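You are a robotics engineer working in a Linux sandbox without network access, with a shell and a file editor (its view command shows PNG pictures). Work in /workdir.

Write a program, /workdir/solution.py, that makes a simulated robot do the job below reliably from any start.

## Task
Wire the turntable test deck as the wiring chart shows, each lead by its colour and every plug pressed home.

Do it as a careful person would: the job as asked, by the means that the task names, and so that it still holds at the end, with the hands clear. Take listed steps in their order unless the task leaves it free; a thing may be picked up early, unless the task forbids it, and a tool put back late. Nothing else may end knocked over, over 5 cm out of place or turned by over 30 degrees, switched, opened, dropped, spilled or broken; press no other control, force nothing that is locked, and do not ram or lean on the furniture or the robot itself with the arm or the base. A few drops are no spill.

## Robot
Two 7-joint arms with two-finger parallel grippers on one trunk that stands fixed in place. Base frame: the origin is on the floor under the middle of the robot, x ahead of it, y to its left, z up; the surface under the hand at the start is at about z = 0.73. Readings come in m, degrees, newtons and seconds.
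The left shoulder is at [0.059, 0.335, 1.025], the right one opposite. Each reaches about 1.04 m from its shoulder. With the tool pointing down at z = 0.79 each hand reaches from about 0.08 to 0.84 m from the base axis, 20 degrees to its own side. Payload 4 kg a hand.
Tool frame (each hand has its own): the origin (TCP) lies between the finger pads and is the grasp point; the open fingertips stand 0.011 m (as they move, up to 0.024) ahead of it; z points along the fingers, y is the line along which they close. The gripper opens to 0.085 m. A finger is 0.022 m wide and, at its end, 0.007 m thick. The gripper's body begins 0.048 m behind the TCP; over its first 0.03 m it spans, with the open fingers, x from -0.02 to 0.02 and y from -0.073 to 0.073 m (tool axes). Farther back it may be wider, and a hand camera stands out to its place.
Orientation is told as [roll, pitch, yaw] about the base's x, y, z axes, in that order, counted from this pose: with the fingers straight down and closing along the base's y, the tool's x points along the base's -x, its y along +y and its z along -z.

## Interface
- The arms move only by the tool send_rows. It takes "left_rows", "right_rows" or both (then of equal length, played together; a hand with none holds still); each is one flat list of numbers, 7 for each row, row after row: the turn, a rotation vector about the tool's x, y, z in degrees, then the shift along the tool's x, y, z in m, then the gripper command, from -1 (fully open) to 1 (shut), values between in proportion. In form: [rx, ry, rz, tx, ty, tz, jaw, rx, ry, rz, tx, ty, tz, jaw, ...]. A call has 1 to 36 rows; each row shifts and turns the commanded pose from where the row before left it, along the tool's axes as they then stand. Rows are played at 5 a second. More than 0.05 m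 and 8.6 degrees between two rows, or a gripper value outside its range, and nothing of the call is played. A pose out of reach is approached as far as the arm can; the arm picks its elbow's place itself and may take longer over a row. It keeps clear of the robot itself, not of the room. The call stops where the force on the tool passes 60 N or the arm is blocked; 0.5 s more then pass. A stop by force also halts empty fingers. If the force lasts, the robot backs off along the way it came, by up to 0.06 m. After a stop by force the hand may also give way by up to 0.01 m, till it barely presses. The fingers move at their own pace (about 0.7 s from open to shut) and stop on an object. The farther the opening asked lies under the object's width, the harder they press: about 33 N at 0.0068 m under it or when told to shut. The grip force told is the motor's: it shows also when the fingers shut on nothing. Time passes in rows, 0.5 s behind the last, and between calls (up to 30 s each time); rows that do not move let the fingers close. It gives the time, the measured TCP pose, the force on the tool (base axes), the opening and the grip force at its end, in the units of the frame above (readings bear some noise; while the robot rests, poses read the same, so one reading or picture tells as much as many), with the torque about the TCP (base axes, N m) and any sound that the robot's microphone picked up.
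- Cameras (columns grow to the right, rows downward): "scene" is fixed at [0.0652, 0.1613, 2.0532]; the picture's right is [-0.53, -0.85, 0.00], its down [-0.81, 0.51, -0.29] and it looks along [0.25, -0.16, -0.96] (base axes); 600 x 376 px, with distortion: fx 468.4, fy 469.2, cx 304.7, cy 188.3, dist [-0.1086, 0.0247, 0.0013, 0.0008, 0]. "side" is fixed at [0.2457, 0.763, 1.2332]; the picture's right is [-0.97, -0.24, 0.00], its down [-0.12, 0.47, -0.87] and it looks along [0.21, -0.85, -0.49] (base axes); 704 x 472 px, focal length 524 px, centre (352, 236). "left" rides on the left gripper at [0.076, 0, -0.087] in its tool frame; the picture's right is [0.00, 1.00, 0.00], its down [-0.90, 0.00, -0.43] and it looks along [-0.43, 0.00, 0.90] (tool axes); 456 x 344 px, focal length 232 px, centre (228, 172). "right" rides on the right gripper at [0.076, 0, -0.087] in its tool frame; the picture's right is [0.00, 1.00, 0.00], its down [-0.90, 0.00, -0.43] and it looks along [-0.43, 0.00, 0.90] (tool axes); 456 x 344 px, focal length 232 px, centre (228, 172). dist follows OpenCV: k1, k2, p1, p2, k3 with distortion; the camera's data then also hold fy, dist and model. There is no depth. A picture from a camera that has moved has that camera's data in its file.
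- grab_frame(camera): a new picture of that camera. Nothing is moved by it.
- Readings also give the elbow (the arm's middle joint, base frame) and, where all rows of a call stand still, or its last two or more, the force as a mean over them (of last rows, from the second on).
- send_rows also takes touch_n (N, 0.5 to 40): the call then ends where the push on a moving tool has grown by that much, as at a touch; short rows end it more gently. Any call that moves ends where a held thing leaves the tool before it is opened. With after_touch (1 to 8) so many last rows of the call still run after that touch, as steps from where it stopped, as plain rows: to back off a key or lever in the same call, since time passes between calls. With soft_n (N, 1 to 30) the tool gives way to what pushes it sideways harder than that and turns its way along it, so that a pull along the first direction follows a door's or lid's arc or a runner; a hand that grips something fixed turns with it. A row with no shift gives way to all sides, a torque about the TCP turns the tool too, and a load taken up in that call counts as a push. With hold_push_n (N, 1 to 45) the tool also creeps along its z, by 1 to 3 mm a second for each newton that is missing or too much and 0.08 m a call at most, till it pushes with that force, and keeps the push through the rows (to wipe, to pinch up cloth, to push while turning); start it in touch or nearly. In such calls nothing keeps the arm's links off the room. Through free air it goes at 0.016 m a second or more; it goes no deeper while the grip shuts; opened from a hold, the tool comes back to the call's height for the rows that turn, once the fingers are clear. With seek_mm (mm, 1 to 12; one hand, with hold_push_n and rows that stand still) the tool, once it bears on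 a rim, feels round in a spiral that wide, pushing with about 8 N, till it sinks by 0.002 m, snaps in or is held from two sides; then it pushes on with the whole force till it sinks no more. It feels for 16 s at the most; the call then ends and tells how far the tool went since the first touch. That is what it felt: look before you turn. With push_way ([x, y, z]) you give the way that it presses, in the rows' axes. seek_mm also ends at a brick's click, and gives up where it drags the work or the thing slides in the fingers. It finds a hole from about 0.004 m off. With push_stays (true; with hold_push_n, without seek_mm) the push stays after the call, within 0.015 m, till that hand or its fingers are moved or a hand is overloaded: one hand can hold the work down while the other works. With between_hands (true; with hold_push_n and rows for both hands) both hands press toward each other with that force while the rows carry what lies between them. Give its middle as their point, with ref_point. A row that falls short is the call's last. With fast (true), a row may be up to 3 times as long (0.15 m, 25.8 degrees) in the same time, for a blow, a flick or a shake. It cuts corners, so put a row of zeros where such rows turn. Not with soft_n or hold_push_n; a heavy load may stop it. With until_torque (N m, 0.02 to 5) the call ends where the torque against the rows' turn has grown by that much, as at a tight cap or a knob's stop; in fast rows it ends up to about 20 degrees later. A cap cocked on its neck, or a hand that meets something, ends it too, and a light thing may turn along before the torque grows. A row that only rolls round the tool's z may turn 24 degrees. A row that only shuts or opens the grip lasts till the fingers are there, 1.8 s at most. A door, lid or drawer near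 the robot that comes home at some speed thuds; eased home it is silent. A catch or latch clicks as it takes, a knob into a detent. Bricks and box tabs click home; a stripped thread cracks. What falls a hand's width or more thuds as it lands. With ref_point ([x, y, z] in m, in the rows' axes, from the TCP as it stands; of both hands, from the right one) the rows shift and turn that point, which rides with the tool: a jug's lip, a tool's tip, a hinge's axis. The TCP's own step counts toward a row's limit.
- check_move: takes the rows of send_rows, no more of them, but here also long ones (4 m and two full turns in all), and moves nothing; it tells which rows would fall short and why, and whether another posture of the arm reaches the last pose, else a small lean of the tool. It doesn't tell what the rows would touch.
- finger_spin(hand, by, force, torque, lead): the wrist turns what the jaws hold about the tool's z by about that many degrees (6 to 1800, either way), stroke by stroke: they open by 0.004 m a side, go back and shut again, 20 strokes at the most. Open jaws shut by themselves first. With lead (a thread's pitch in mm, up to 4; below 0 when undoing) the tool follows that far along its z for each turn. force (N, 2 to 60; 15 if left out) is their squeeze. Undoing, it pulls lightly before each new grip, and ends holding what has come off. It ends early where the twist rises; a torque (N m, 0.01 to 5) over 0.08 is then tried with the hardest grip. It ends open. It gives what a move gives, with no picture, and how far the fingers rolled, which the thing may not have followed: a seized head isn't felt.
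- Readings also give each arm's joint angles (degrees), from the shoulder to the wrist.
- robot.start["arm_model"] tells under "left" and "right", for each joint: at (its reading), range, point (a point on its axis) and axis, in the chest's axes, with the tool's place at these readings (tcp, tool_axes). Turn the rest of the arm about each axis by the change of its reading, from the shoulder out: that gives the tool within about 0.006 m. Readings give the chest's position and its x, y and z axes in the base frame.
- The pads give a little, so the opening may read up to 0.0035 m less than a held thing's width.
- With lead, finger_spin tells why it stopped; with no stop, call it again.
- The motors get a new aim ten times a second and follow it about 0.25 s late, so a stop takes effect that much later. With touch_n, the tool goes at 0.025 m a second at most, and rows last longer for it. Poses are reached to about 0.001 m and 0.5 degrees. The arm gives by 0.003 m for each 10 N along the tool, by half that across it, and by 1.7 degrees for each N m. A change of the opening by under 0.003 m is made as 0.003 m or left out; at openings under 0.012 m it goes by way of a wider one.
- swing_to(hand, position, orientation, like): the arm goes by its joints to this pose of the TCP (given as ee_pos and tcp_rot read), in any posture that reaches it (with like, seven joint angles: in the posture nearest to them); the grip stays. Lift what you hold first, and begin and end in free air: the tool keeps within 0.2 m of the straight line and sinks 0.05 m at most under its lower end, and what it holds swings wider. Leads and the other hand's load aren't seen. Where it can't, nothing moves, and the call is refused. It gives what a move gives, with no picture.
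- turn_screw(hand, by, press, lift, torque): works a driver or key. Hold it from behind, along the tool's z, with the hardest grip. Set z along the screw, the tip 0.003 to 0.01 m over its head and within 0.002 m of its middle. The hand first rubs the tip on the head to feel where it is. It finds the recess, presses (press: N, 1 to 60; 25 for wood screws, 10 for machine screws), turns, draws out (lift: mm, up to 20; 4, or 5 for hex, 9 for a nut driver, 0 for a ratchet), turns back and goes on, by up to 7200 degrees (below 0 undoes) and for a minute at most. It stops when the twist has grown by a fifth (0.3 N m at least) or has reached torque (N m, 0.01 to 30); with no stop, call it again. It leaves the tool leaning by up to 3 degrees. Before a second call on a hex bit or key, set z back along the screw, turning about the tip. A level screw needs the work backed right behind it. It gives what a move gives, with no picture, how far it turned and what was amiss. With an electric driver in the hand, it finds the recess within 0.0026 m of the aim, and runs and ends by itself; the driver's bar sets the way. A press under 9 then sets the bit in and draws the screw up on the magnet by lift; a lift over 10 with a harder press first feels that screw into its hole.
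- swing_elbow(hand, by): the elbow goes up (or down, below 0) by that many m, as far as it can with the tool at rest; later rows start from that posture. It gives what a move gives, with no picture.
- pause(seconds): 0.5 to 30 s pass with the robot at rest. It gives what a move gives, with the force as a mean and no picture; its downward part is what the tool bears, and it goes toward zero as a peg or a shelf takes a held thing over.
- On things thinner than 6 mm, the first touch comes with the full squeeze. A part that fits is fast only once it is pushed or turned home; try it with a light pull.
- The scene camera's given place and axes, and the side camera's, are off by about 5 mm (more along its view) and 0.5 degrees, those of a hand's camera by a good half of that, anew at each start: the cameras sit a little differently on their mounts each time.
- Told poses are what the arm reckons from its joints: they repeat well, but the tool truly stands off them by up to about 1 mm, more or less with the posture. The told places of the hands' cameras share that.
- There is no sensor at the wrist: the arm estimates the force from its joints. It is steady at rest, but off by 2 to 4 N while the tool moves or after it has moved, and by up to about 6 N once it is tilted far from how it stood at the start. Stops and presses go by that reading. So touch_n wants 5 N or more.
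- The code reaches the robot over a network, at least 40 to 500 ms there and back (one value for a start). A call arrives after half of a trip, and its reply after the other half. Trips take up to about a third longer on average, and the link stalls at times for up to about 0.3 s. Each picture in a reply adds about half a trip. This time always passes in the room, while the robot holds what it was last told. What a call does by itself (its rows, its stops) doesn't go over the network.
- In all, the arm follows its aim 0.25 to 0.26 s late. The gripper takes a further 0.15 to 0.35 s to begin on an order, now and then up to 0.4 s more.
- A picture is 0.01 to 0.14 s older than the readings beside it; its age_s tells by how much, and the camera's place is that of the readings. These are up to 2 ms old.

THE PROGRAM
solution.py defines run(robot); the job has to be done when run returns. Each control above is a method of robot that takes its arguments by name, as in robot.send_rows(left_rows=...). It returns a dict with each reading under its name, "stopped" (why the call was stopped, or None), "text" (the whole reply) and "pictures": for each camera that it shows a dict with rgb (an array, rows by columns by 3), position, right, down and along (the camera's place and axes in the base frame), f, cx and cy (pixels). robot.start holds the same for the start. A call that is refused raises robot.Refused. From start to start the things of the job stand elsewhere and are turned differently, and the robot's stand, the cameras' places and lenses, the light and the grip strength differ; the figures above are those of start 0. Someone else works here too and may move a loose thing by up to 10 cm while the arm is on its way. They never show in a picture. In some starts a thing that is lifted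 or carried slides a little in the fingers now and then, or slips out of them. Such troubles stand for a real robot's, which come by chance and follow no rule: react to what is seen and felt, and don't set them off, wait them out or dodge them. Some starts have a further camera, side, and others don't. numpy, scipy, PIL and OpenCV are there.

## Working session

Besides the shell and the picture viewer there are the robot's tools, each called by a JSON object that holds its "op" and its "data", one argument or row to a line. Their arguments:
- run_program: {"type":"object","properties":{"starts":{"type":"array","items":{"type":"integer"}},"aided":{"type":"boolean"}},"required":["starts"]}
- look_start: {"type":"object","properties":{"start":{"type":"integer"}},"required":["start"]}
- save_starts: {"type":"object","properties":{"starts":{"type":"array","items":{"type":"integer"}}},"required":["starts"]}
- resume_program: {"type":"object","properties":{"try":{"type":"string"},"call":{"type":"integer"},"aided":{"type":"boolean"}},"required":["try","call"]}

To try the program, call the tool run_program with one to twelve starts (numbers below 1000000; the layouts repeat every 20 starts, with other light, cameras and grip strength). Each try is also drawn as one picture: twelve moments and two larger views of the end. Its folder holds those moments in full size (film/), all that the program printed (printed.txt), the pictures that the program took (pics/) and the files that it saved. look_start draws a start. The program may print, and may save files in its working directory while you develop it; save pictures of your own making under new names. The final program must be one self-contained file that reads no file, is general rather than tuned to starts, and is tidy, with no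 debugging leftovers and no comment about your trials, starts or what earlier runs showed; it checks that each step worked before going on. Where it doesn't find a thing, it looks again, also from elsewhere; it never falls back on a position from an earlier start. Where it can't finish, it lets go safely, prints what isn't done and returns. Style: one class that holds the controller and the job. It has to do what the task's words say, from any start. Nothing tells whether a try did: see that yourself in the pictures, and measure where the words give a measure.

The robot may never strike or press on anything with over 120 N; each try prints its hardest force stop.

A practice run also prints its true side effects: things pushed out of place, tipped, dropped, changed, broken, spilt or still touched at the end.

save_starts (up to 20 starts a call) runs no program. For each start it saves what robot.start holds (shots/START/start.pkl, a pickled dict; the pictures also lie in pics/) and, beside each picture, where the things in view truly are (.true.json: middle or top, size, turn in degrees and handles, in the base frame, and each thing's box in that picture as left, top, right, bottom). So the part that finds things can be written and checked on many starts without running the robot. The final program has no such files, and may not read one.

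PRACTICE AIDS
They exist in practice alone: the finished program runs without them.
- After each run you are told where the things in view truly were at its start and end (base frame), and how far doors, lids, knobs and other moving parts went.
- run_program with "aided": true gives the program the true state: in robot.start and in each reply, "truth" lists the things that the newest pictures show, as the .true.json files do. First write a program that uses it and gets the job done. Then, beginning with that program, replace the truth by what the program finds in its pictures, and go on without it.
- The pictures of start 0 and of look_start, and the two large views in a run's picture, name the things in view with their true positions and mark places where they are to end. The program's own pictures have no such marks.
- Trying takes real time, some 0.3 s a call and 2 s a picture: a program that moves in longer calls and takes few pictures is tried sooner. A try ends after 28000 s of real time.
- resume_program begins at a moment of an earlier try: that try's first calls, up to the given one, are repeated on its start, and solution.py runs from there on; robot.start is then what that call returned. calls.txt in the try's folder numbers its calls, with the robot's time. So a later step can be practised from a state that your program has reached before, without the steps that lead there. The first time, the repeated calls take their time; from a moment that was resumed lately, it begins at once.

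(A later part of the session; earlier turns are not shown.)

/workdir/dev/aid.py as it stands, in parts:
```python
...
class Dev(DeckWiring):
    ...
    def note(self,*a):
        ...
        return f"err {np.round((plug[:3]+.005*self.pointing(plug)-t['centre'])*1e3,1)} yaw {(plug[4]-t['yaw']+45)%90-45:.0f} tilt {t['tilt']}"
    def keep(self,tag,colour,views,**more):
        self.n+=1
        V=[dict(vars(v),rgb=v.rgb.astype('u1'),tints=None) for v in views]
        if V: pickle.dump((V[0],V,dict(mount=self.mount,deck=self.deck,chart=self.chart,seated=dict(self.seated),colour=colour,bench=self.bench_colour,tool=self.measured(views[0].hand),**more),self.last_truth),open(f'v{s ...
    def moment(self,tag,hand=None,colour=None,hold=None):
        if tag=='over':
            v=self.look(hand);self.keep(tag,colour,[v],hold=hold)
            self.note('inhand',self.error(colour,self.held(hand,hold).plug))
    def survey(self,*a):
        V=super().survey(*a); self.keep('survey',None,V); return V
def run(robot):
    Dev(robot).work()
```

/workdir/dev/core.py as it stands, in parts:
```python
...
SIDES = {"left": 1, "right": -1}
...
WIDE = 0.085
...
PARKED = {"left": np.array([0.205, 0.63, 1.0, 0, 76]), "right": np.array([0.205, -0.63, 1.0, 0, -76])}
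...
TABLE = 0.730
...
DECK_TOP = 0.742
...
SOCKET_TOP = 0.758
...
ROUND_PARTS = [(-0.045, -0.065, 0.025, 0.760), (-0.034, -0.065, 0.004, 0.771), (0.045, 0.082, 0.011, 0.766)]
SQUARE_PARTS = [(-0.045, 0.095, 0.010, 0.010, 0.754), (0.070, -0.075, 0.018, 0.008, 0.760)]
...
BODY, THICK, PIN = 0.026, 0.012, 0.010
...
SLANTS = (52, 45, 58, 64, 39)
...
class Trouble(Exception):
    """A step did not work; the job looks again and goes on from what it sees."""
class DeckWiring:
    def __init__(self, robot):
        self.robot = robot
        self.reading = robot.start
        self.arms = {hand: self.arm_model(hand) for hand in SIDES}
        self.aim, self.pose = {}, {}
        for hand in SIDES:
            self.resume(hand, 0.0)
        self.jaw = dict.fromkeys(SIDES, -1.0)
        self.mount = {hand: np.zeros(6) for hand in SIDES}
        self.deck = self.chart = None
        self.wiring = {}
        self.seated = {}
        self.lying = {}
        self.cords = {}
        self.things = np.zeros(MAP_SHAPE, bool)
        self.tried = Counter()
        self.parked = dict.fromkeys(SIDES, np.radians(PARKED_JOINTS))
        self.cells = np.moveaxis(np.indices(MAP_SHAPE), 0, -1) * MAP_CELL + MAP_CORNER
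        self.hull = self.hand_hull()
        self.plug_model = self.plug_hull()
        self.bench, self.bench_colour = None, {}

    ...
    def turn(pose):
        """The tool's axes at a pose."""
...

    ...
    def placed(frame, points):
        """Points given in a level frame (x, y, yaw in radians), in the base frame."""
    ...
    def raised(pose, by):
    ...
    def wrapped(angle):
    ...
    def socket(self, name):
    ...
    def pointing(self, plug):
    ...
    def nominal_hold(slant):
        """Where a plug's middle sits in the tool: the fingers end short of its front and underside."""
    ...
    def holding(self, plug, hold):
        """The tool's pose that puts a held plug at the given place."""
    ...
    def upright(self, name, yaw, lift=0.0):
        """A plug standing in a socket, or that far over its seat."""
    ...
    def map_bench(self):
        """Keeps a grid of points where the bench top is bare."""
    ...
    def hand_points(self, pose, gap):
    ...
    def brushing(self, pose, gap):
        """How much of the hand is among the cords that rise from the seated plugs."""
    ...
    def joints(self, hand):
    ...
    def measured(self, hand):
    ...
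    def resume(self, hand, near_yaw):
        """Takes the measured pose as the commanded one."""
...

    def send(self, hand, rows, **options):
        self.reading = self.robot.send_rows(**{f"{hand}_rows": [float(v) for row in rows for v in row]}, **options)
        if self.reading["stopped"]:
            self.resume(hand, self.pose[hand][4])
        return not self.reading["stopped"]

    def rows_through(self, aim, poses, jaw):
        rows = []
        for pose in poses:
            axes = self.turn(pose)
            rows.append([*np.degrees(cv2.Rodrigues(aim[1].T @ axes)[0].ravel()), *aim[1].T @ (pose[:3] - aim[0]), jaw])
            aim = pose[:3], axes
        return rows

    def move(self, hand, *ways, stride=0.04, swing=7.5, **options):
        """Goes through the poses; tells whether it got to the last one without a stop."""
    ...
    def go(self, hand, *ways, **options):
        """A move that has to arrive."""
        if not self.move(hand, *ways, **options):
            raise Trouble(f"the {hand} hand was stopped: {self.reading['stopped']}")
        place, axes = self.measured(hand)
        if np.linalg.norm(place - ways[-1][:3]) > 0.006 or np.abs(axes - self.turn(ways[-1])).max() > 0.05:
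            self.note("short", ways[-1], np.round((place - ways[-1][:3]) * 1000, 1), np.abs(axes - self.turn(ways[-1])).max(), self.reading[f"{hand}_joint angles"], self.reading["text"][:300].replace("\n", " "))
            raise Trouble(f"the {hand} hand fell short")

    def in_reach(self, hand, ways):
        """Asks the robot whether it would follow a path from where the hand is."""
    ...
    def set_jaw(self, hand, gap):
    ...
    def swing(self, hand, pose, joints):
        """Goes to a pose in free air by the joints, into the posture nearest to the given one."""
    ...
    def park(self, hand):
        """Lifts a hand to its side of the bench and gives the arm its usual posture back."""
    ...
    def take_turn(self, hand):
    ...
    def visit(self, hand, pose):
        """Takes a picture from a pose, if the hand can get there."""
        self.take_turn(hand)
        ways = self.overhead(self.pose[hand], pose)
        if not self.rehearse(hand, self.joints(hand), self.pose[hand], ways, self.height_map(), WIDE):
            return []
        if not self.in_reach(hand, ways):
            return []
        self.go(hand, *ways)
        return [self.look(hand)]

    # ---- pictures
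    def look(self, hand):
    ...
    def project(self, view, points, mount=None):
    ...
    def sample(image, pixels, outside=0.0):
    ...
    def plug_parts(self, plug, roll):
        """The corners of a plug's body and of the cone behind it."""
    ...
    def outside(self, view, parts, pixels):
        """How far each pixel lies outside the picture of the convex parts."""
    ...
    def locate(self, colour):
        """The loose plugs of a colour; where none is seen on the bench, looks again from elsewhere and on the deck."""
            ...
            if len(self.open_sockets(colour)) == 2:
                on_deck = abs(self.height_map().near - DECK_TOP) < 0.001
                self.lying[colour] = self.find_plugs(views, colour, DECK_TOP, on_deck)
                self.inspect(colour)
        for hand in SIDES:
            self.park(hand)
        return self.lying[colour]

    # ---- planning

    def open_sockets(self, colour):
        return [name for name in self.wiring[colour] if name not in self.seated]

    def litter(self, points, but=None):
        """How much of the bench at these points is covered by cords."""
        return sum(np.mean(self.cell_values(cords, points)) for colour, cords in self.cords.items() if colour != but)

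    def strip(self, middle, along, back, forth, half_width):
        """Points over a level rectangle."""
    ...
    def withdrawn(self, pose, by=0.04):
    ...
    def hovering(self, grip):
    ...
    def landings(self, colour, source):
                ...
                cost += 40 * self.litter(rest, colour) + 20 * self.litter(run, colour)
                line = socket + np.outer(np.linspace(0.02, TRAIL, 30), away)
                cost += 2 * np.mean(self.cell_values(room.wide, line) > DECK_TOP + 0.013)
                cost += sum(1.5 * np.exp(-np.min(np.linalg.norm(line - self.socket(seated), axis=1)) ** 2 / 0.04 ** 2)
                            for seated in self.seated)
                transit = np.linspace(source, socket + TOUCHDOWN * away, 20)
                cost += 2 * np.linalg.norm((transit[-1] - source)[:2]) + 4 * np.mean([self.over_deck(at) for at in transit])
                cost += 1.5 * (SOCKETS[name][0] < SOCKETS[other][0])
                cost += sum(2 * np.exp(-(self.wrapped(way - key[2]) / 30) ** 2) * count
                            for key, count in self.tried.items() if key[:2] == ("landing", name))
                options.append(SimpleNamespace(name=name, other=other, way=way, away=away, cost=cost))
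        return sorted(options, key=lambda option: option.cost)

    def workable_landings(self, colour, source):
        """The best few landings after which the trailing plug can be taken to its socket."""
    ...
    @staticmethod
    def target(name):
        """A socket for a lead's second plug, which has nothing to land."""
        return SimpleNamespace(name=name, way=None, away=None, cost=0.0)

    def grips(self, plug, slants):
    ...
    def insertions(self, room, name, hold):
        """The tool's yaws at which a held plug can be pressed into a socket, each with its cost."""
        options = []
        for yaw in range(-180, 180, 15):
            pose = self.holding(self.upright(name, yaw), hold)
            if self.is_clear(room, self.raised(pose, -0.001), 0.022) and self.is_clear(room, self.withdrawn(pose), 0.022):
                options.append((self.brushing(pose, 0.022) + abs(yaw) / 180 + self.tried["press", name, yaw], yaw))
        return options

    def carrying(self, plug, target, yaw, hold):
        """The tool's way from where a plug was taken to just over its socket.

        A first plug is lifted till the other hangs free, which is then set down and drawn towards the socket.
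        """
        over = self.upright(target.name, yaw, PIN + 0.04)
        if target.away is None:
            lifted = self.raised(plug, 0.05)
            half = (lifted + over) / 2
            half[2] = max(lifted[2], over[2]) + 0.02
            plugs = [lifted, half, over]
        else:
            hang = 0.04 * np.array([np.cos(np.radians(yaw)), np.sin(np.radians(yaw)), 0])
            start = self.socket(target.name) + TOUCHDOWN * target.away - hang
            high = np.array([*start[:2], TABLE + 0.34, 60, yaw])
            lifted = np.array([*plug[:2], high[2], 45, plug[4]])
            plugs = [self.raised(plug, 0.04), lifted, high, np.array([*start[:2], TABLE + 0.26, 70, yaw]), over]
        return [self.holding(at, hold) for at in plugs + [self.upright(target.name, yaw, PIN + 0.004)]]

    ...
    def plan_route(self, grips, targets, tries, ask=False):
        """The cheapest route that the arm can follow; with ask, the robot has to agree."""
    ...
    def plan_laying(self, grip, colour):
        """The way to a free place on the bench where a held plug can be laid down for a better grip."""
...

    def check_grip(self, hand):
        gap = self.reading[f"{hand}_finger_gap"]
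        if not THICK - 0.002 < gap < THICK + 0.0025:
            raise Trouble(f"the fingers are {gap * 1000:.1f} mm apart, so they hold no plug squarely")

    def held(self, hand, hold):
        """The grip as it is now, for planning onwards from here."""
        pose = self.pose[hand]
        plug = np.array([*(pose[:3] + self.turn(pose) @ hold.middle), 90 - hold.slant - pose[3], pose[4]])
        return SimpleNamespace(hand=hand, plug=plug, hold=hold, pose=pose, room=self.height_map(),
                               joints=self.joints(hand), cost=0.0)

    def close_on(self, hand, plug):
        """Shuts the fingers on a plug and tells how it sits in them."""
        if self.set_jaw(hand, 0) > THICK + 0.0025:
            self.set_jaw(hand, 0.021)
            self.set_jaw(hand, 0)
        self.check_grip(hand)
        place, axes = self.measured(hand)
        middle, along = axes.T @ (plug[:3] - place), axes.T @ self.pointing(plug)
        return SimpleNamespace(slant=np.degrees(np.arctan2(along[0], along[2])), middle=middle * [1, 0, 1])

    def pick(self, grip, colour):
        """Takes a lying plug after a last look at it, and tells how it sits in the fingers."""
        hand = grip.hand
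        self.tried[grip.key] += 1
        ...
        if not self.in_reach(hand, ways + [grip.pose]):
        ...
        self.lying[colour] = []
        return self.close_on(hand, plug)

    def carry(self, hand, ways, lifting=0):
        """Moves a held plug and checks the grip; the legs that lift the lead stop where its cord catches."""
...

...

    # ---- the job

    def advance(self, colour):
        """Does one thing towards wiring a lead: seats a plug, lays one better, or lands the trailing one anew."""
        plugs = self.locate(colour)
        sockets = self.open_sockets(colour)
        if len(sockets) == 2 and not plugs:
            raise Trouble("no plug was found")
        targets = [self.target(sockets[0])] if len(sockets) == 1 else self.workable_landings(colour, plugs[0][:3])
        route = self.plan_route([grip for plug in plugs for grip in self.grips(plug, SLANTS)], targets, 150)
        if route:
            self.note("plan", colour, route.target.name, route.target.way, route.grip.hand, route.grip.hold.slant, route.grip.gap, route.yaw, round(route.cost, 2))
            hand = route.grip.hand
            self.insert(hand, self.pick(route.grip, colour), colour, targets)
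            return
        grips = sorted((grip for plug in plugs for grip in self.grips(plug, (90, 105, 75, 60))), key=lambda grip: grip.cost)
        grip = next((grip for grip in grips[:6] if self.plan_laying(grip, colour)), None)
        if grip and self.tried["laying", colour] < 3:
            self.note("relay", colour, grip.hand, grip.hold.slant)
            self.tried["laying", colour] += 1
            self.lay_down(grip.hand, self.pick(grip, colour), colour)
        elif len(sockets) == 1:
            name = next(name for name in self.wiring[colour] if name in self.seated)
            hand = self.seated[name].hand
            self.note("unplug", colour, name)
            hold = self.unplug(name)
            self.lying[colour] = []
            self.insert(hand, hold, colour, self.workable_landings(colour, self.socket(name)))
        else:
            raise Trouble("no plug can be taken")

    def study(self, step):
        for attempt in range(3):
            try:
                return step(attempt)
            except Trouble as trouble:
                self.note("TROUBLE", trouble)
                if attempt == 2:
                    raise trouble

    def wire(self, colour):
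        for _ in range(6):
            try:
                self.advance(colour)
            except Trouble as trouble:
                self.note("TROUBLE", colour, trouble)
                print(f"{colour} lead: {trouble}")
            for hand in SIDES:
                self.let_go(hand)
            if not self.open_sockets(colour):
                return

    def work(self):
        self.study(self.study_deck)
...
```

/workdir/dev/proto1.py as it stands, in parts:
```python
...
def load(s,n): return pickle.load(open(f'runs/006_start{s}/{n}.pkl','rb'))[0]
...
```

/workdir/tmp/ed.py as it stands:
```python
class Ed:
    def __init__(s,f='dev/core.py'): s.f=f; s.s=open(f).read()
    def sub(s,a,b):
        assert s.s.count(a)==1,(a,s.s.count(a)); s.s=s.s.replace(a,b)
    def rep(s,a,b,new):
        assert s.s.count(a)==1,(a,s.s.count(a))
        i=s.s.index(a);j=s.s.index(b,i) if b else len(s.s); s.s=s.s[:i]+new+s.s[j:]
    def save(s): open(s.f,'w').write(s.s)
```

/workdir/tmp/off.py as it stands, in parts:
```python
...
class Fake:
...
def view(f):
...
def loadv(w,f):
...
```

{"op": "resume_program", "data": {
  "try": "010_start1",
  "call": 341
}}

```text
start 1: the program ran to its end; ended at 654 s after 1 calls; force stops 0; side effects: none; picture: runs/015_start1/film.png
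truly, at the start (base frame, m): black lead middle [0.398, -0.215, 0.734]; black plug middle [0.358, -0.127, 0.736], turned -124.0 degrees; black plug middle [0.334, -0.164, 0.736], turned -124.0 degrees; red lead middle [0.401, 0.231, 0.733]; red plug middle [0.309, 0.246, 0.736], turned -86.0 degrees; red plug middle [0.312, 0.203, 0.736], turned -86.0 degrees; yellow lead middle [0.443, 0.144, 0.733]; yellow plug middle [0.349, 0.146, 0.736], turned -78.0 degrees; yellow plug middle [0.358, 0.103, 0.736], turned -78.0 degrees; blue lead middle [0.438, -0.253, 0.733]; blue plug middle [0.348, -0.227, 0.736], turned -92.0 degrees; blue plug middle [0.347, -0.271, 0.736], turned -92.0 degrees; wiring chart middle [0.717, -0.004, 0.863], turned -80.0 degrees; display lens middle [0.369, -0.5, 0.737], turned -85.0 degrees; scrap tray middle [0.469, 0.465, 0.742], turned -90.0 degrees
truly, at the end (base frame, m): black lead middle [0.522, 0.084, 0.791]; black plug middle [0.454, 0.055, 0.767], turned 164.0 degrees; black plug middle [0.544, 0.058, 0.767], turned -75.0 degrees; red lead middle [0.557, -0.071, 0.845]; red plug middle [0.544, -0.014, 0.767], turned 179.0 degrees; red plug middle [0.527, -0.095, 0.767], turned -89.0 degrees; yellow lead middle [0.466, -0.254, 0.764]; yellow plug middle [0.454, -0.175, 0.767], turned -135.0 degrees; yellow plug middle [0.376, -0.35, 0.738], turned -51.0 degrees; blue lead middle [0.388, 0.026, 0.741]; blue plug middle [0.385, -0.022, 0.738], turned 134.0 degrees; blue plug middle [0.382, -0.082, 0.736], turned -169.0 degrees; display lens middle [0.369, -0.5, 0.737], turned -85.0 degrees; rack hook middle [0.442, 0.612, 0.762], turned -90.0 degrees; snap rivet middle [0.462, 0.765, 0.759], turned -90.0 degrees; charred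 cover middle [0.489, 0.72, 0.762], turned -90.0 degrees
t_elbow: [0.0409, 0.3959, 1.44]
right_ee_pos: [0.4295, -0.3039, 0.8218]
right_tcp_rot: [0.0, 51.1, 39.3]
right_wrist_force: [-0.9, -2.3, -0.7]
right_torque: [0.42, 0.24, -0.03]
right_finger_gap: 0.0219
right_finger_force: 0.0
right_joint angles: [-2.9, 68.2, -43.5, 74.6, 41.4, 107.0, 170.9]
right_elbow: [0.4479, -0.3569, 1.1851]
right joints allow a turn about the tool's z of: [360.0, -10.0]
chest position: [0.0001, -0.0001, 1.0249]
chest axes: [[1.0, 0.0, 0.0], [0.0, 1.0, 0.0], [0.0, 0.0, 1.0]]
[ 0.4295 -0.3039  0.8218 51.1    39.3   ] ['stopped', 'text', 'clock', 'left_ee_pos', 'left_tcp_rot', 'left_wrist_force', 'left_torque', 'left_finger_gap', 'left_finger_force', 'left_joint angles', 'left_elbow', 'right_ee_pos', 'right_tcp_rot', 'right_wrist_force', 'right_torque', 'right_finger_gap', 'right_finger_force', 'right_joint angles', 'right_elbow', "right joints allow a turn about the tool's z of", 'chest position', 'chest axes', 'pictures', 'arm_model']
4289, -0.3044, 0.9447]
right_tcp_rot: [-0.2, 50.7, 39.4]
right_wrist_force: [-0.5, 0.0, -0.7]
right_torque: [0.15, 0.22, 0.07]
right_finger_gap: 0.0852
right_finger_force: 0.0
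right_joint angles: [-3.2, 56.5, -45.0, 72.2, 36.2, 117.4, 175.5]
right_elbow: [0.4081, -0.3571, 1.261]
right hand out of reach, approached as far as the arm can: row 4 (row 4: joint 6, 7 at its end (1 is at the shoulder); short by 0.025 m and 0.0 degrees)
right joints allow a turn about the tool's z of: [360.0, 0.0]
chest position: [0.0001, -0.0001, 1.0249]
chest axes: [[1.0, 0.0, 0.0], [0.0, 1.0, 0.0], [0.0, 0.0, 1.0]] None [ 0.4289 -0.3044  0.9447] [ 0.4295 -0.3039  0.97   51.1    39.3   ]
```

```bash
cd /workdir && cat > tmp/ov2.py <<'E'
import pickle,sys,cv2,numpy as np,glob
ims=[]
for f in sorted(sum([glob.glob(d+'/v*_over.pkl') for d in sys.argv[2:]],[])):
    v=pickle.load(open(f,'rb'))[0]
    im=cv2.resize(v['rgb'][145:225,188:268],None,fx=2.2,fy=2.2,interpolation=cv2.INTER_CUBIC)[::-1,::-1].copy()
    cv2.putText(im,f.split('start')[1].split('_')[0].replace('/v',':'),(2,12),0,0.45,(0,255,0),1)
    ims.append(im)
n=9
while len(ims)%n: ims.append(ims[0]*0)
cv2.imwrite(sys.argv[1],np.vstack([np.hstack(ims[i:i+n]) for i in range(0,len(ims),n)])[...,::-1])
E
python tmp/ov2.py tmp/o.png runs/010_start*; cat tmp/off.py
```

```text
import sys,json,glob,pickle,numpy as np,cv2
sys.path.insert(0,'dev')
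from types import SimpleNamespace
class Fake:
    class Refused(Exception): pass
    def __init__(s,n=0): s.start=pickle.load(open(f'shots/{n}/start.pkl','rb'))
def view(f):
    p=json.load(open(f.replace('.png','.json')));rgb=cv2.imread(f)[:,:,::-1]
    return mk(dict(p,rgb=rgb),'left' if 'left' in f else 'right')
def mk(p,hand):
    u,_,v=np.linalg.svd(np.array([p['right'],p['down'],p['along']]).T)
    return SimpleNamespace(hand=hand,rgb=np.asarray(p['rgb'],np.float32),axes=u@v,place=np.array(p['position']),f=p['f'],tints=None,gap=0.085,centre=np.array([p['cx'],p['cy']])-.5)
def loadv(w,f):
    _,V,st,T=pickle.load(open(f,'rb'))
    w.mount,w.deck,w.chart=st['mount'],st['deck'],st['chart'];w.seated=dict(st['seated']);w.bench_colour=dict(st['bench']);w.map_bench()
    return [SimpleNamespace(**dict(v,rgb=v['rgb'].astype('f4'))) for v in V],st,T
```

View /workdir/tmp/o.png

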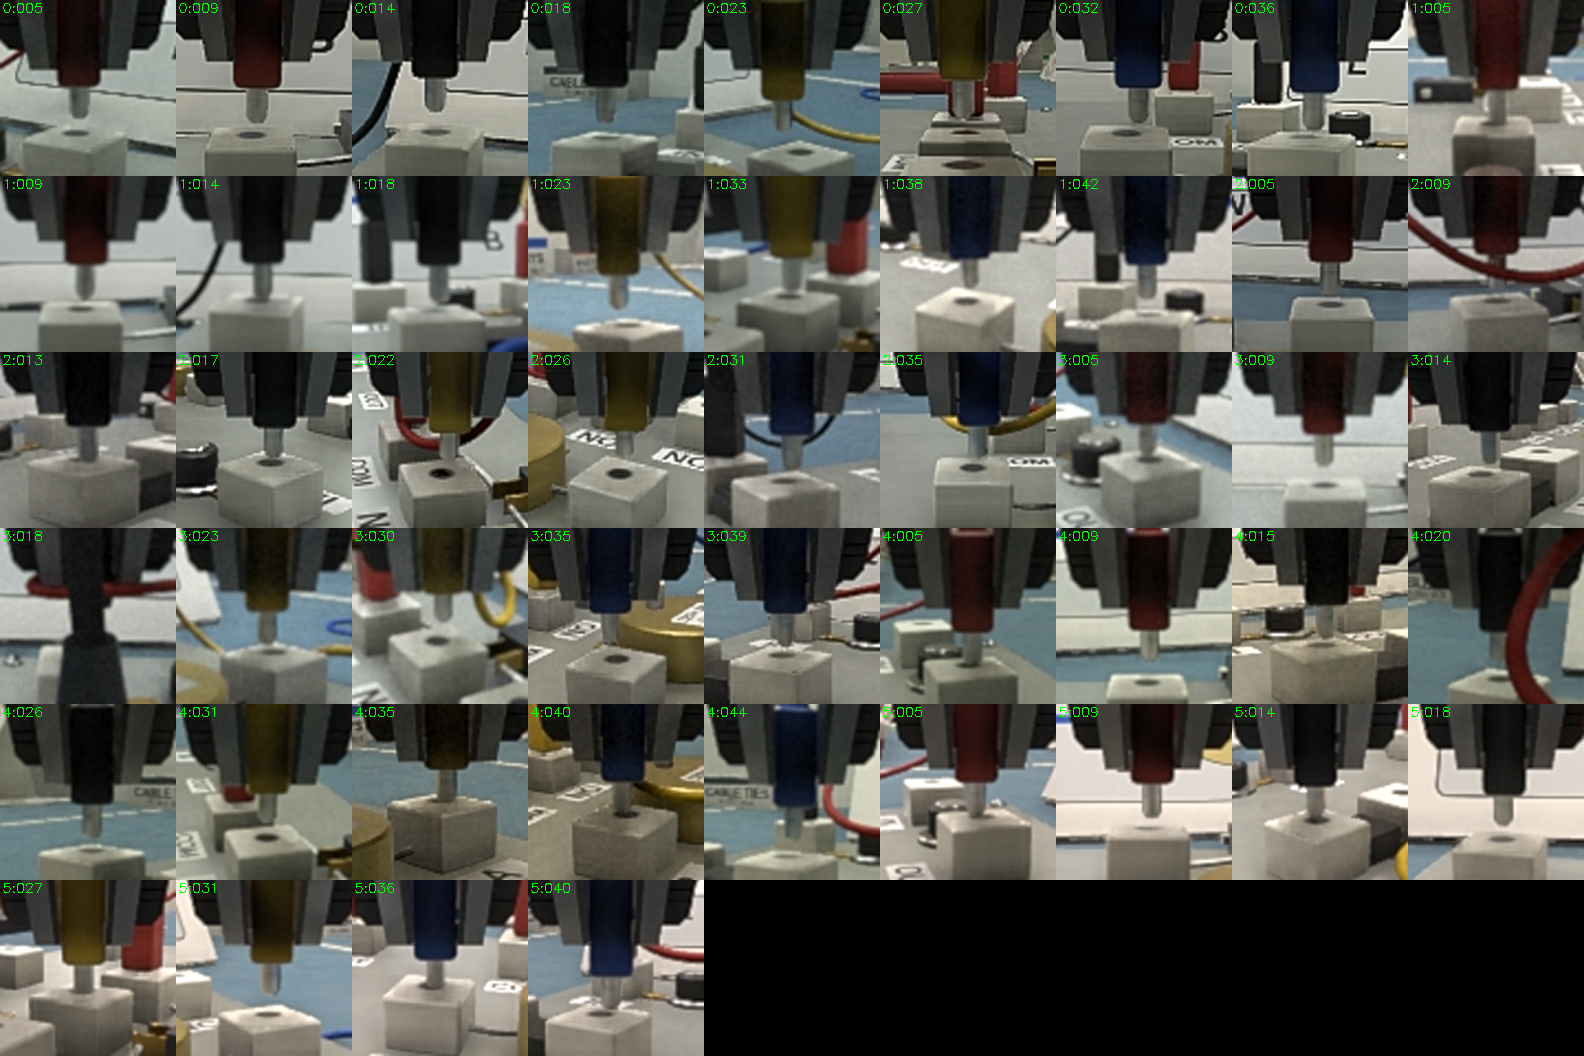

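```bash
cd /workdir && cp dev/core.py dev/core_010.py && cat > tmp/e1.py <<'E'
import sys; sys.path.insert(0,'tmp')
from ed import Ed
e=Ed()
e.sub('''        self.tried = Counter()
''','''        self.tried = Counter()
        self.load = None
        self.popped = False
''')
e.rep('    def send(self, hand, rows, **options):','    def rows_through','''    def send(self, hand, rows, **options):
        self.reading = self.robot.send_rows(**{f"{hand}_rows": [float(v) for row in rows for v in row]}, **options)
        self.popped |= self.heard("pop")
        if self.reading.get("heard"): self.note("heard", self.reading["heard"])
        if "out of reach" in self.reading["text"]: self.note("outofreach", [l for l in self.reading["text"].split("\\n") if "out of reach" in l])
        if self.reading["stopped"] or "out of reach" in self.reading["text"]:
            self.resume(hand, self.pose[hand][4])
        return not self.reading["stopped"]

    def heard(self, sound):
        return sound in str(self.reading.get("heard"))

''')
e.sub('''        self.go(hand, *ways)
        return [self.look(hand)]
''','''        if not self.move(hand, *ways):
            raise Trouble(f"the {hand} hand was stopped: {self.reading['stopped']}")
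        return [self.look(hand)]
''')
e.sub('''self.reading["text"][:300].replace("\\n", " "))''','''self.reading["text"][-420:-100].replace("\\n", " "))''')
e.sub('''    # ---- planning
''','''    def off_white(self, view, points):
        """How much darker or more coloured than the deck a picture is at these points."""
        light = np.log(view.rgb.min(2) + 6)
        around = self.strip(points.mean(0), np.array([1.0, 0, 0]), 0.02, 0.02, 0.02)
        white = np.percentile(self.sample(light, self.project(view, around)), 80)
        return self.sample(white - light, self.project(view, points[None]))[0]

    def pinches_cord(self, views, name):
        """Whether a cord comes out from under a seated plug, which it then keeps off its seat."""
        circle = np.array([(np.cos(angle), np.sin(angle), 0) for angle in np.radians(range(0, 360, 8))])
        ring = np.vstack([self.socket(name) + 0.011 * circle + [0, 0, rise] for rise in (0.001, 0.003)])
        parts = [part for other, seat in self.seated.items()
                 for part in self.plug_parts(self.upright(other, seat.pose[4]), seat.roll)]
        for x, y, radius, top in ROUND_PARTS + [(x, y, max(sides), top) for x, y, *sides, top in SQUARE_PARTS]:
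            parts.append(np.vstack([self.placed(self.deck, [x, y, z]) + radius * circle for z in (DECK_TOP, top)]))
        told = np.array([self.outside(view, parts, self.project(view, ring)) > 2.5 for view in views])
        darkness = np.where(told, [self.off_white(view, ring) for view in views], np.inf).min(0)
        score = np.max(darkness * 1.0, where=told.sum(0) > 1, initial=0)
        self.note("pinch", name, round(score, 2), self.error_seat(name))
        return score > 0.9

    # ---- planning
''')
e.sub('''    def target(name):
        """A socket for a lead's second plug, which has nothing to land."""
        return SimpleNamespace(name=name, way=None, away=None, cost=0.0)
''','''    def target(name, aside=0.0, cost=0.0):
        """A socket for a plug that has nothing to land; it comes down that far to the side of the socket."""
        return SimpleNamespace(name=name, way=None, away=None, aside=aside, cost=cost)
''')
e.sub('''                options.append((self.brushing(pose, 0.022) + abs(yaw) / 180 + self.tried["press", name, yaw], yaw))
''','''                options.append((self.brushing(pose, 0.022) + abs(yaw) / 180 + self.tried_near("press", name, yaw), yaw))
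''')
e.sub('''                cost += sum(2 * np.exp(-(self.wrapped(way - key[2]) / 30) ** 2) * count
                            for key, count in self.tried.items() if key[:2] == ("landing", name))
''','''                cost += self.tried_near("landing", name, way)
''')
e.sub('''    def litter(self, points''','''    def tried_near(self, step, name, angle):
        """The cost of trying a step again at about the same angle."""
        return sum(2 * np.exp(-(self.wrapped(angle - key[2]) / 30) ** 2) * count
                   for key, count in self.tried.items() if key[:2] == (step, name))

    def litter(self, points''')
e.sub('''            lifted = self.raised(plug, 0.05)
            half = (lifted + over) / 2
            half[2] = max(lifted[2], over[2]) + 0.02
            plugs = [lifted, half, over]
''','''            aside = np.r_[target.aside * self.turn(over)[:, 1], 0, 0]
            lifted = self.raised(plug, 0.05)
            half = (lifted + over + aside) / 2
            half[2] = max(lifted[2], over[2]) + 0.02
            plugs = [lifted, half, over + aside]
            if target.aside:
                plugs += [self.raised(over + aside, -0.03), self.raised(over, -0.03)]
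''')
e.rep('    def check_grip(self, hand):','    def held(self','''    def grip_roll(self, hand):
        """The roll of the plug in the shut fingers: 0 if held by its faces, 45 if by its edges, else None."""
        gap = self.reading[f"{hand}_finger_gap"]
        return 0 if -0.002 < gap - THICK < 0.0025 else 45 if 0.0037 < gap - THICK < 0.0055 else None

    def check_grip(self, hand):
        if self.grip_roll(hand) is None:
            raise Trouble(f"the fingers are {self.reading[f'{hand}_finger_gap'] * 1000:.1f} mm apart, so they hold no plug")

''')
e.rep('    def close_on(self, hand, plug):','    def pick(self','''    def close_on(self, hand, plug, colour):
        """Shuts the fingers on a plug and notes how it sits in them."""
        if self.set_jaw(hand, 0) > THICK + 0.0025:
            self.set_jaw(hand, 0.021)
            self.set_jaw(hand, 0)
        self.check_grip(hand)
        place, axes = self.measured(hand)
        middle, along = axes.T @ (plug[:3] - place), axes.T @ self.pointing(plug)
        hold = SimpleNamespace(slant=np.degrees(np.arctan2(along[0], along[2])), middle=middle * [1, 0, 1])
        self.load = SimpleNamespace(hand=hand, hold=hold, colour=colour, trail=[self.pose[hand]])

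''')
e.sub('''    def held(self, hand, hold):
        """The grip as it is now, for planning onwards from here."""
        pose = self.pose[hand]
''','''    def held(self):
        """The grip as it is now, for planning onwards from here."""
        hand, hold = self.load.hand, self.load.hold
        pose = self.pose[hand]
''')
e.sub('''"""Takes a lying plug after a last look at it, and tells how it sits in the fingers."""''','''"""Takes a lying plug after a last look at it."""''')
e.sub('''        return self.close_on(hand, plug)
''','''        self.close_on(hand, plug, colour)
''')
e.rep('    def carry(self, hand, ways','    # ---- the job','''    def carry(self, ways, lifting=0):
        """Moves the held plug and checks the grip; the legs that lift the lead stop where its cord catches."""
        hand = self.load.hand
        for leg, way in enumerate(ways):
            self.go(hand, way, stride=0.02, swing=6, **({"touch_n": 16} if leg < lifting else {}))
            self.check_grip(hand)
            self.load.trail.append(way)

    def lay_down(self, ways=None):
        """Lays the held plug on a free part of the bench, or else back where it was taken."""
        hand = self.load.hand
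        ways = ways or self.plan_laying(self.held(), self.load.colour)
        if ways is None or not self.in_reach(hand, ways):
            self.note("retrace")
            ways = self.load.trail[::-1]
        self.carry(ways[:-1] + [self.raised(ways[-1], 0.015)])
        self.move(hand, ways[-1], stride=0.005, touch_n=7)
        self.let_go(hand)

    def push_down(self, name):
        """Pushes the held plug straight into the socket under it and tells whether it clicked."""
        hand = self.load.hand
        depth = self.held().plug[2] - self.upright(name, 0)[2]
        self.move(hand, self.raised(self.pose[hand], -depth - 0.024), stride=0.004, touch_n=40)
        self.note("push", name, self.reading.get("heard"), np.round((self.held().plug[:3] - self.upright(name, 0)[:3]) * 1000, 1), str(self.reading["stopped"])[30:70])
        return self.heard("snap")

    def press_home(self, name):
        """Feels for the hole, presses the held plug in and tells whether it clicked home."""
        hand, slant = self.load.hand, np.radians(self.load.hold.slant)
        over = self.pose[hand]
        for spiral in (5, 9):
            felt_in_vain = self.send(hand, [[0] * 6 + [1]] * 3, push_way=[float(np.sin(slant)), 0.0, float(np.cos(slant))],
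                                     hold_push_n=32, seek_mm=spiral)
            self.resume(hand, over[4])
            clicked = self.heard("snap")
            miss = self.held().plug[:3] - self.upright(name, 0)[:3]
            self.note("press", name, self.reading.get("heard"), np.round(miss * 1000, 1), round(self.pose[hand][3] + self.load.hold.slant, 1), round(self.finger_level(hand) - SOCKET_TOP, 4), str(self.reading["stopped"])[30:70])
            self.check_grip(hand)
            if felt_in_vain:
                self.come_off(over)
            if (felt_in_vain or not clicked) and miss[2] < PIN - 0.0025 and np.hypot(*miss[:2]) < 0.009:
                clicked = self.push_down(name)
                self.check_grip(hand)
            if self.finger_level(hand) < SOCKET_TOP + 0.001 and (clicked or np.hypot(*miss[:2]) < 0.005):
                self.take_higher(name)
                clicked = self.push_down(name) or clicked
                over = self.holding(self.upright(name, over[4], PIN + 0.006), self.load.hold)
            if clicked:
                return True
            self.come_off(over)
        return False

    def finger_level(self, hand):
        return self.hand_points(self.pose[hand], THICK)[0][:, 2].min()

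    def come_off(self, over):
        """Lifts the held plug off a socket and sets it over the hole again."""
        hand = self.load.hand
        self.move(hand, self.raised(self.pose[hand], over[2] - self.pose[hand][2] + 0.012), stride=0.005)
        self.resume(hand, over[4])
        self.go(hand, over, stride=0.005)

    def take_higher(self, name):
        """Takes a plug that stands in a socket higher up, where it has slid so far that the fingers bear on the socket."""
        load = self.load
        hand, yaw = load.hand, self.pose[load.hand][4]
        self.note("higher", name)
        self.set_jaw(hand, 0.021)
        self.go(hand, self.holding(self.upright(name, yaw, 0.005), self.nominal_hold(load.hold.slant)), stride=0.004)
        self.close_on(hand, self.upright(name, yaw), load.colour)
        self.load.trail = load.trail

    def insert(self, targets):
        """Brings the held plug to the best of the sockets, presses it home and looks whether it sits flush."""
        hand = self.load.hand
        route = self.plan_route([self.held()], targets, 60, ask=True)
        if route is None:
            raise Trouble("the socket is out of reach")
        name = route.target.name
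        self.note("insert", hand, name, route.target.way, route.yaw, round(self.load.hold.slant, 1), getattr(route.target, "aside", ""))
        if route.target.way is not None:
            self.tried["landing", name, route.target.way] += 1
        self.carry(route.ways, 0 if route.target.way is None else 2)
        self.moment("over", hand, self.load.colour, self.load.hold)
        self.tried["press", name, route.yaw] += 1
        if not self.press_home(name):
            raise Trouble(f"the plug did not go home in {name}")
        pose = self.holding(self.upright(name, route.yaw, 0.001), self.nominal_hold(self.load.hold.slant))
        seat = self.seated[name] = SimpleNamespace(hand=hand, pose=pose, joints=self.joints(hand),
                                                   roll=self.grip_roll(hand) or 0, flush=True)
        self.load = None
        self.set_jaw(hand, 0.022)
        views = []
        back = self.withdrawn(self.pose[hand])
        for way in (back, self.raised(self.hovering(back), 0.02), self.raised(self.hovering(back), 0.07)):
            self.move(hand, way, stride=0.015)
            views.append(self.look(hand))
        self.keep("seat", name, views)
        seat.flush = not self.pinches_cord(views, name)

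    def unplug(self, name, colour):
        """Takes a seated plug as it was held when it went in, and draws it out."""
        seat = self.seated[name]
        hand = seat.hand
        ways = [self.hovering(self.withdrawn(seat.pose)), self.withdrawn(seat.pose)]
        if np.linalg.norm(self.pose[hand][:2] - ways[0][:2]) > 0.03:
            self.take_turn(hand)
            if not self.swing(hand, self.raised(ways[0], 0.07), seat.joints):
                raise Trouble(f"the plug in {name} is out of reach")
        self.jaw[hand] = 1 - 2 * 0.026 / WIDE
        self.go(hand, *ways, stride=0.02)
        self.go(hand, seat.pose, stride=0.005, touch_n=10)
        self.close_on(hand, self.upright(name, seat.pose[4]), colour)
        popped = self.popped
        self.go(hand, self.raised(seat.pose, 0.03), stride=0.003)
        self.popped = popped
        del self.seated[name]
        self.check_grip(hand)

    def let_go(self, hand):
        """Opens the fingers a little and backs away."""
        self.load = None
        self.set_jaw(hand, 0.022)
        back = self.withdrawn(self.pose[hand])
        self.move(hand, back, self.hovering(back), stride=0.015)

    def stand_back(self):
        """Puts down what is held and takes both hands off the bench."""
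        if self.load and self.grip_roll(self.load.hand) is not None:
            try:
                self.lay_down()
            except Trouble as trouble:
                self.note("TROUBLE laying", trouble)
                hand = self.load.hand
                self.move(hand, self.raised(self.pose[hand], TABLE - self.finger_level(hand)), stride=0.005, touch_n=8)
        self.load = None
        for hand in SIDES:
            if self.finger_level(hand) < TABLE + 0.08:
                self.let_go(hand)
            self.park(hand)

''')
e.rep('    def advance(self, colour):','    def study(self','''    def advance(self, colour):
        """Does one thing towards wiring a lead: seats a plug, lays one better, or lands the trailing one anew."""
        plugs = self.locate(colour)
        sockets = self.open_sockets(colour)
        if len(sockets) == 2 and not plugs:
            raise Trouble("no plug was found")
        targets = [self.target(sockets[0])] if len(sockets) == 1 else self.workable_landings(colour, plugs[0][:3])
        route = self.plan_route([grip for plug in plugs for grip in self.grips(plug, SLANTS)], targets, 150)
        if route:
            self.note("plan", colour, route.target.name, route.target.way, route.grip.hand, route.grip.hold.slant, route.grip.gap, route.yaw, round(route.cost, 2))
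            self.pick(route.grip, colour)
            self.insert(targets)
            return
        grips = sorted((grip for plug in plugs for grip in self.grips(plug, (90, 105, 75, 60))), key=lambda grip: grip.cost)
        grip = next((grip for grip in grips[:6] if self.plan_laying(grip, colour)), None)
        if grip and self.tried["laying", colour] < 3:
            self.note("relay", colour, grip.hand, grip.hold.slant)
            self.tried["laying", colour] += 1
            self.pick(grip, colour)
            self.lay_down()
        elif len(sockets) == 1:
            name = next(name for name in self.wiring[colour] if name in self.seated)
            self.note("unplug", colour, name)
            self.unplug(name, colour)
            self.lying[colour] = []
            self.insert(self.workable_landings(colour, self.socket(name)))
        else:
            raise Trouble("no plug can be taken")

    def free_cords(self, colour):
        """Draws out a plug that pinches a cord and brings it in again from the side, which brushes the cord away."""
        for name in self.wiring[colour]:
            while name in self.seated and not self.seated[name].flush and self.tried["pinch", name] < 4:
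                self.tried["pinch", name] += 1
                side = (-1) ** self.tried["pinch", name]
                self.unplug(name, colour)
                self.insert([self.target(name, 0.03 * side), self.target(name, -0.03 * side, 2), self.target(name, 0, 4)])

''')
e.rep('    def wire(self, colour):','    def work(self','''    def wire(self, colour):
        for _ in range(8):
            if not self.open_sockets(colour):
                return
            try:
                self.advance(colour)
                self.free_cords(colour)
            except Trouble as trouble:
                self.note("TROUBLE", colour, trouble)
                print(f"{colour} lead: {trouble}")
            self.stand_back()

''')
e.save()
e=Ed('dev/aid.py')
e.sub("self.held(hand,hold).plug","self.held().plug")
e.sub("    def keep(",'''    def error_seat(self,name):
        T=[t for t in (self.last_truth or []) if 'plug' in t['name']]
        t=min(T,key=lambda t:np.linalg.norm(np.array(t['centre'])-self.upright(name,0)[:3]),default=None)
        return '' if t is None else f"true z {round(t['centre'][2]*1000)-767} tilt {t['tilt']}"
    def keep(''')
e.sub("seated=dict(self.seated),","seated=dict(self.seated),wiring=self.wiring,")
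e.save()
E
python tmp/e1.py && cat dev/core.py dev/aid.py > solution.py && python -c "import solution" && cat > tmp/res.py <<'E'
# builds a solution that resumes at an 'over' moment: python tmp/res.py RUN PKL NAME
import sys,pickle,numpy as np
run,pk,name=sys.argv[1:4]
v,V,st,T=pickle.load(open(f'runs/{run}/{pk}','rb'))
A=lambda a:'np.array('+repr(np.asarray(a).tolist())+')'
s=open('dev/core.py').read()+open('dev/aid.py').read()
s+=f'''
def run(robot):
    d=Dev(robot); hand={v['hand']!r}
    d.deck,d.chart={A(st['deck'])},{A(st['chart'])}
    d.mount=dict(left={A(st['mount']['left'])},right={A(st['mount']['right'])})
    d.bench_colour=dict(left={A(st['bench']['left'])},right={A(st['bench']['right'])})
    d.wiring=dict(black=('L','IN'),red=('OUT','COM'),yellow=('NO','A'),blue=('N','B'))
    d.map_bench()
    for h in SIDES: d.resume(h,SIDES[h]*100)
    d.pose['left' if hand=='right' else 'right']=PARKED['left' if hand=='right' else 'right']
    d.jaw[hand]=1
'''
for n,seat in st['seated'].items():
    s+=f"    d.seated[{n!r}]=SimpleNamespace(hand={seat.hand!r},pose={A(seat.pose)},joints={A(seat.joints)},roll=0,flush=True)\n"
s+=f'''    d.load=SimpleNamespace(hand=hand,colour={st['colour']!r},hold=SimpleNamespace(slant={float(st['hold'].slant)},middle={A(st['hold'].middle)}),trail=[d.pose[hand]])
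    d.plan_route0=d.plan_route
    def once(*a,**k):
        d.plan_route=d.plan_route0
        return SimpleNamespace(target=d.target({name!r}),yaw=round(d.pose[hand][4]),ways=[])
    d.plan_route=once
    try:
        d.insert([]); d.free_cords({st['colour']!r})
    except Trouble as t: print(t)
    d.stand_back()
'''
open('solution.py','w').write(s)
E
python tmp/res.py 010_start2 v009_over.pkl COM
```

```text
(no output)
```

{"op": "resume_program", "data": {
  "try": "010_start2",
  "call": 145,
  "aided": true
}}

```text
start 2: the program ran to its end; ended at 319 s after 39 calls; force stops 0; side effects: none; picture: runs/016_start2/film.png
truly, at the start (base frame, m): black lead middle [0.349, -0.116, 0.738]; black plug middle [0.264, -0.078, 0.736], turned -101.0 degrees; black plug middle [0.256, -0.121, 0.736], turned -101.0 degrees; red lead middle [0.409, 0.308, 0.734]; red plug middle [0.334, 0.357, 0.736], turned -116.0 degrees; red plug middle [0.314, 0.317, 0.736], turned -116.0 degrees; yellow lead middle [0.482, 0.304, 0.733]; yellow plug middle [0.389, 0.309, 0.736], turned -80.0 degrees; yellow plug middle [0.397, 0.266, 0.736], turned -80.0 degrees; blue lead middle [0.505, -0.204, 0.733]; blue plug middle [0.412, -0.22, 0.736], turned -67.0 degrees; blue plug middle [0.43, -0.26, 0.736], turned -67.0 degrees; display lens middle [0.319, -0.4, 0.737], turned -85.0 degrees; wiring chart middle [0.737, 0.036, 0.863], turned -104.0 degrees; backing plate middle [0.504, -0.505, 0.736], turned -88.0 degrees; relay carton middle [0.844, -0.32, 0.755], turned -87.0 degrees
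truly, at the end (base frame, m): black lead middle [0.349, -0.116, 0.738]; black plug middle [0.264, -0.078, 0.736], turned -101.0 degrees; black plug middle [0.256, -0.121, 0.736], turned -101.0 degrees; red lead middle [0.5, 0.014, 0.793]; red plug middle [0.477, 0.005, 0.767], turned -76.0 degrees; red plug middle [0.494, 0.086, 0.767], turned -90.0 degrees; yellow lead middle [0.482, 0.304, 0.733]; yellow plug middle [0.389, 0.309, 0.736], turned -80.0 degrees; yellow plug middle [0.397, 0.266, 0.736], turned -80.0 degrees; blue lead middle [0.505, -0.204, 0.733]; blue plug middle [0.412, -0.22, 0.736], turned -67.0 degrees; blue plug middle [0.43, -0.26, 0.736], turned -67.0 degrees; circuit board middle [0.319, -0.535, 0.742], turned -92.0 degrees; rack hook middle [0.392, 0.712, 0.762], turned -90.0 degrees; scrap tray middle [0.419, 0.565, 0.742], turned -90.0 degrees; display lens middle [0.319, -0.4, 0.737], turned -85.0 degrees
```

```bash
cd /workdir && cut -c1-200 $(ls -d runs/* | tail -1)/log.txt; python tmp/res.py 010_start3 v018_over.pkl IN
```

```text
[257 0] insert right COM None -15 52.2 0.0
[257 1] inhand err [-0.2  0.6 -0.4] yaw 1 tilt 0
[262 14] heard snap
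[262 14] press COM snap [-1.3  0.   2.1] -5.3 0.004  it sank and bears again, or is held fro
[269 22] pinch COM 1.22 true z 2 tilt 3
[278 35] heard pop
[278 36] insert right COM None 15 52.1 -0.03
[287 52] inhand err [-2.3  0.1 -3. ] yaw 2 tilt 3
[293 61] heard snap
[293 62] press COM snap [-0.7 -0.5 -1.6] -2.8 0.0003  it sank and bears again, or is held fro
[293 62] higher COM
[299 69] push COM None [ 0.5 -0.4 -0.6]  the force on the tool changed by as muc
[306 76] pinch COM 0.08 true z 0 tilt 0
[313 81] swing right 0.113
```

{"op": "resume_program", "data": {
  "try": "010_start3",
  "call": 247,
  "aided": true
}}

```text
start 3: the program ran to its end; ended at 534 s after 39 calls; force stops 0; side effects: none; picture: runs/017_start3/film.png
truly, at the start (base frame, m): black lead middle [0.523, -0.232, 0.733]; black plug middle [0.451, -0.196, 0.736], turned -107.0 degrees; black plug middle [0.438, -0.238, 0.736], turned -107.0 degrees; red lead middle [0.517, 0.303, 0.733]; red plug middle [0.423, 0.294, 0.736], turned -71.0 degrees; red plug middle [0.437, 0.253, 0.736], turned -71.0 degrees; yellow lead middle [0.329, 0.115, 0.736]; yellow plug middle [0.272, 0.11, 0.736], turned -110.0 degrees; yellow plug middle [0.257, 0.069, 0.736], turned -110.0 degrees; blue lead middle [0.454, -0.308, 0.733]; blue plug middle [0.367, -0.341, 0.736], turned -55.0 degrees; blue plug middle [0.392, -0.378, 0.736], turned -56.0 degrees; wiring chart middle [0.665, -0.033, 0.863], turned -93.0 degrees; scrap tray middle [0.419, 0.515, 0.742], turned -90.0 degrees; display lens middle [0.319, -0.45, 0.737], turned -85.0 degrees; backing plate middle [0.504, -0.555, 0.736], turned -88.0 degrees
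truly, at the end (base frame, m): black lead middle [0.466, 0.131, 0.811]; black plug middle [0.494, 0.109, 0.769], turned -60.0 degrees; black plug middle [0.404, 0.105, 0.767], turned -151.0 degrees; red lead middle [0.484, 0.046, 0.779]; red plug middle [0.477, -0.044, 0.767], turned -90.0 degrees; red plug middle [0.494, 0.036, 0.767], turned -29.0 degrees; yellow lead middle [0.329, 0.115, 0.736]; yellow plug middle [0.272, 0.11, 0.736], turned -110.0 degrees; yellow plug middle [0.257, 0.069, 0.736], turned -110.0 degrees; blue lead middle [0.454, -0.308, 0.733]; blue plug middle [0.367, -0.341, 0.736], turned -55.0 degrees; blue plug middle [0.392, -0.378, 0.736], turned -56.0 degrees; circuit board middle [0.319, -0.585, 0.742], turned -92.0 degrees; rack hook middle [0.392, 0.662, 0.762], turned -90.0 degrees; display lens middle [0.319, -0.45, 0.737], turned -85.0 degrees; scrap tray middle [0.419, 0.515, 0.742], turned -90.0 degrees
```

```bash
cd /workdir && cut -c1-200 $(ls -d runs/* | tail -1)/log.txt
```

```text
[435 410] insert left IN None -1 45.2 0.0
[435 412] inhand err [-0.3  0.1 -0.4] yaw -1 tilt 1
[450 467] press IN None [ -5.9 -15.1   0.2] -2.8 0.004 it sank and bears again, or is held from
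[464 515] heard snap
[464 515] press IN snap [ 0.2 -1.   2.2] -4.4 0.0057 it sank and bears again, or is held from
[471 529] pinch IN 1.13 true z 2 tilt 1
[480 555] heard pop
[480 555] insert left IN None -60 45.0 -0.03
[489 578] inhand err [-0.4  0.4 -2. ] yaw 0 tilt 0
[507 633] press IN None [-1.   0.6  2.4] -3.4 0.0049 
[513 653] heard snap
[513 653] push IN snap [-0.3  0.6 -0.5]  the force on the tool changed by as muc
[520 667] pinch IN 0.0 true z 2 tilt 3
[521 669] swing left 0.178
```

```bash
cd /workdir && cat > tmp/seat.py <<'E'
import sys; sys.path.insert(0,'tmp')
from off import *
import core
w=core.DeckWiring(Fake()); w.note=lambda *a:print(*a); w.error_seat=lambda n:''
rows=[]
for f in sys.argv[2:]:
    V,st,T=loadv(w,f); name=st['colour']; w.pinches_cord(V,name)
    ims=[]
    for v in V:
        u,r=w.project(v,w.socket(name)+[0,0,0.008])
        M=np.array([[4,0,170-4*u],[0,4,150-4*r]],float)
        im=cv2.warpAffine(v.rgb,M,(340,300),flags=cv2.INTER_CUBIC).clip(0,255).astype('u1')
        ring=w.socket(name)+[0,0,.002]+0.011*np.array([(np.cos(a),np.sin(a),0) for a in np.radians(range(0,360,20))])
        for p in w.project(v,ring): cv2.circle(im,tuple(np.rint(M@[*p,1]).astype(int)),1,(0,255,0),-1)
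        ims.append(im[::-1,::-1])
    rows.append(np.hstack(ims))
cv2.imwrite(sys.argv[1],np.vstack(rows)[...,::-1])
E
python tmp/seat.py tmp/o.png runs/016_start2/*seat.pkl runs/017_start3/*seat.pkl
```

```text
pinch COM 1.22 
pinch COM 0.08 
pinch IN 1.13 
pinch IN 0.0 
```

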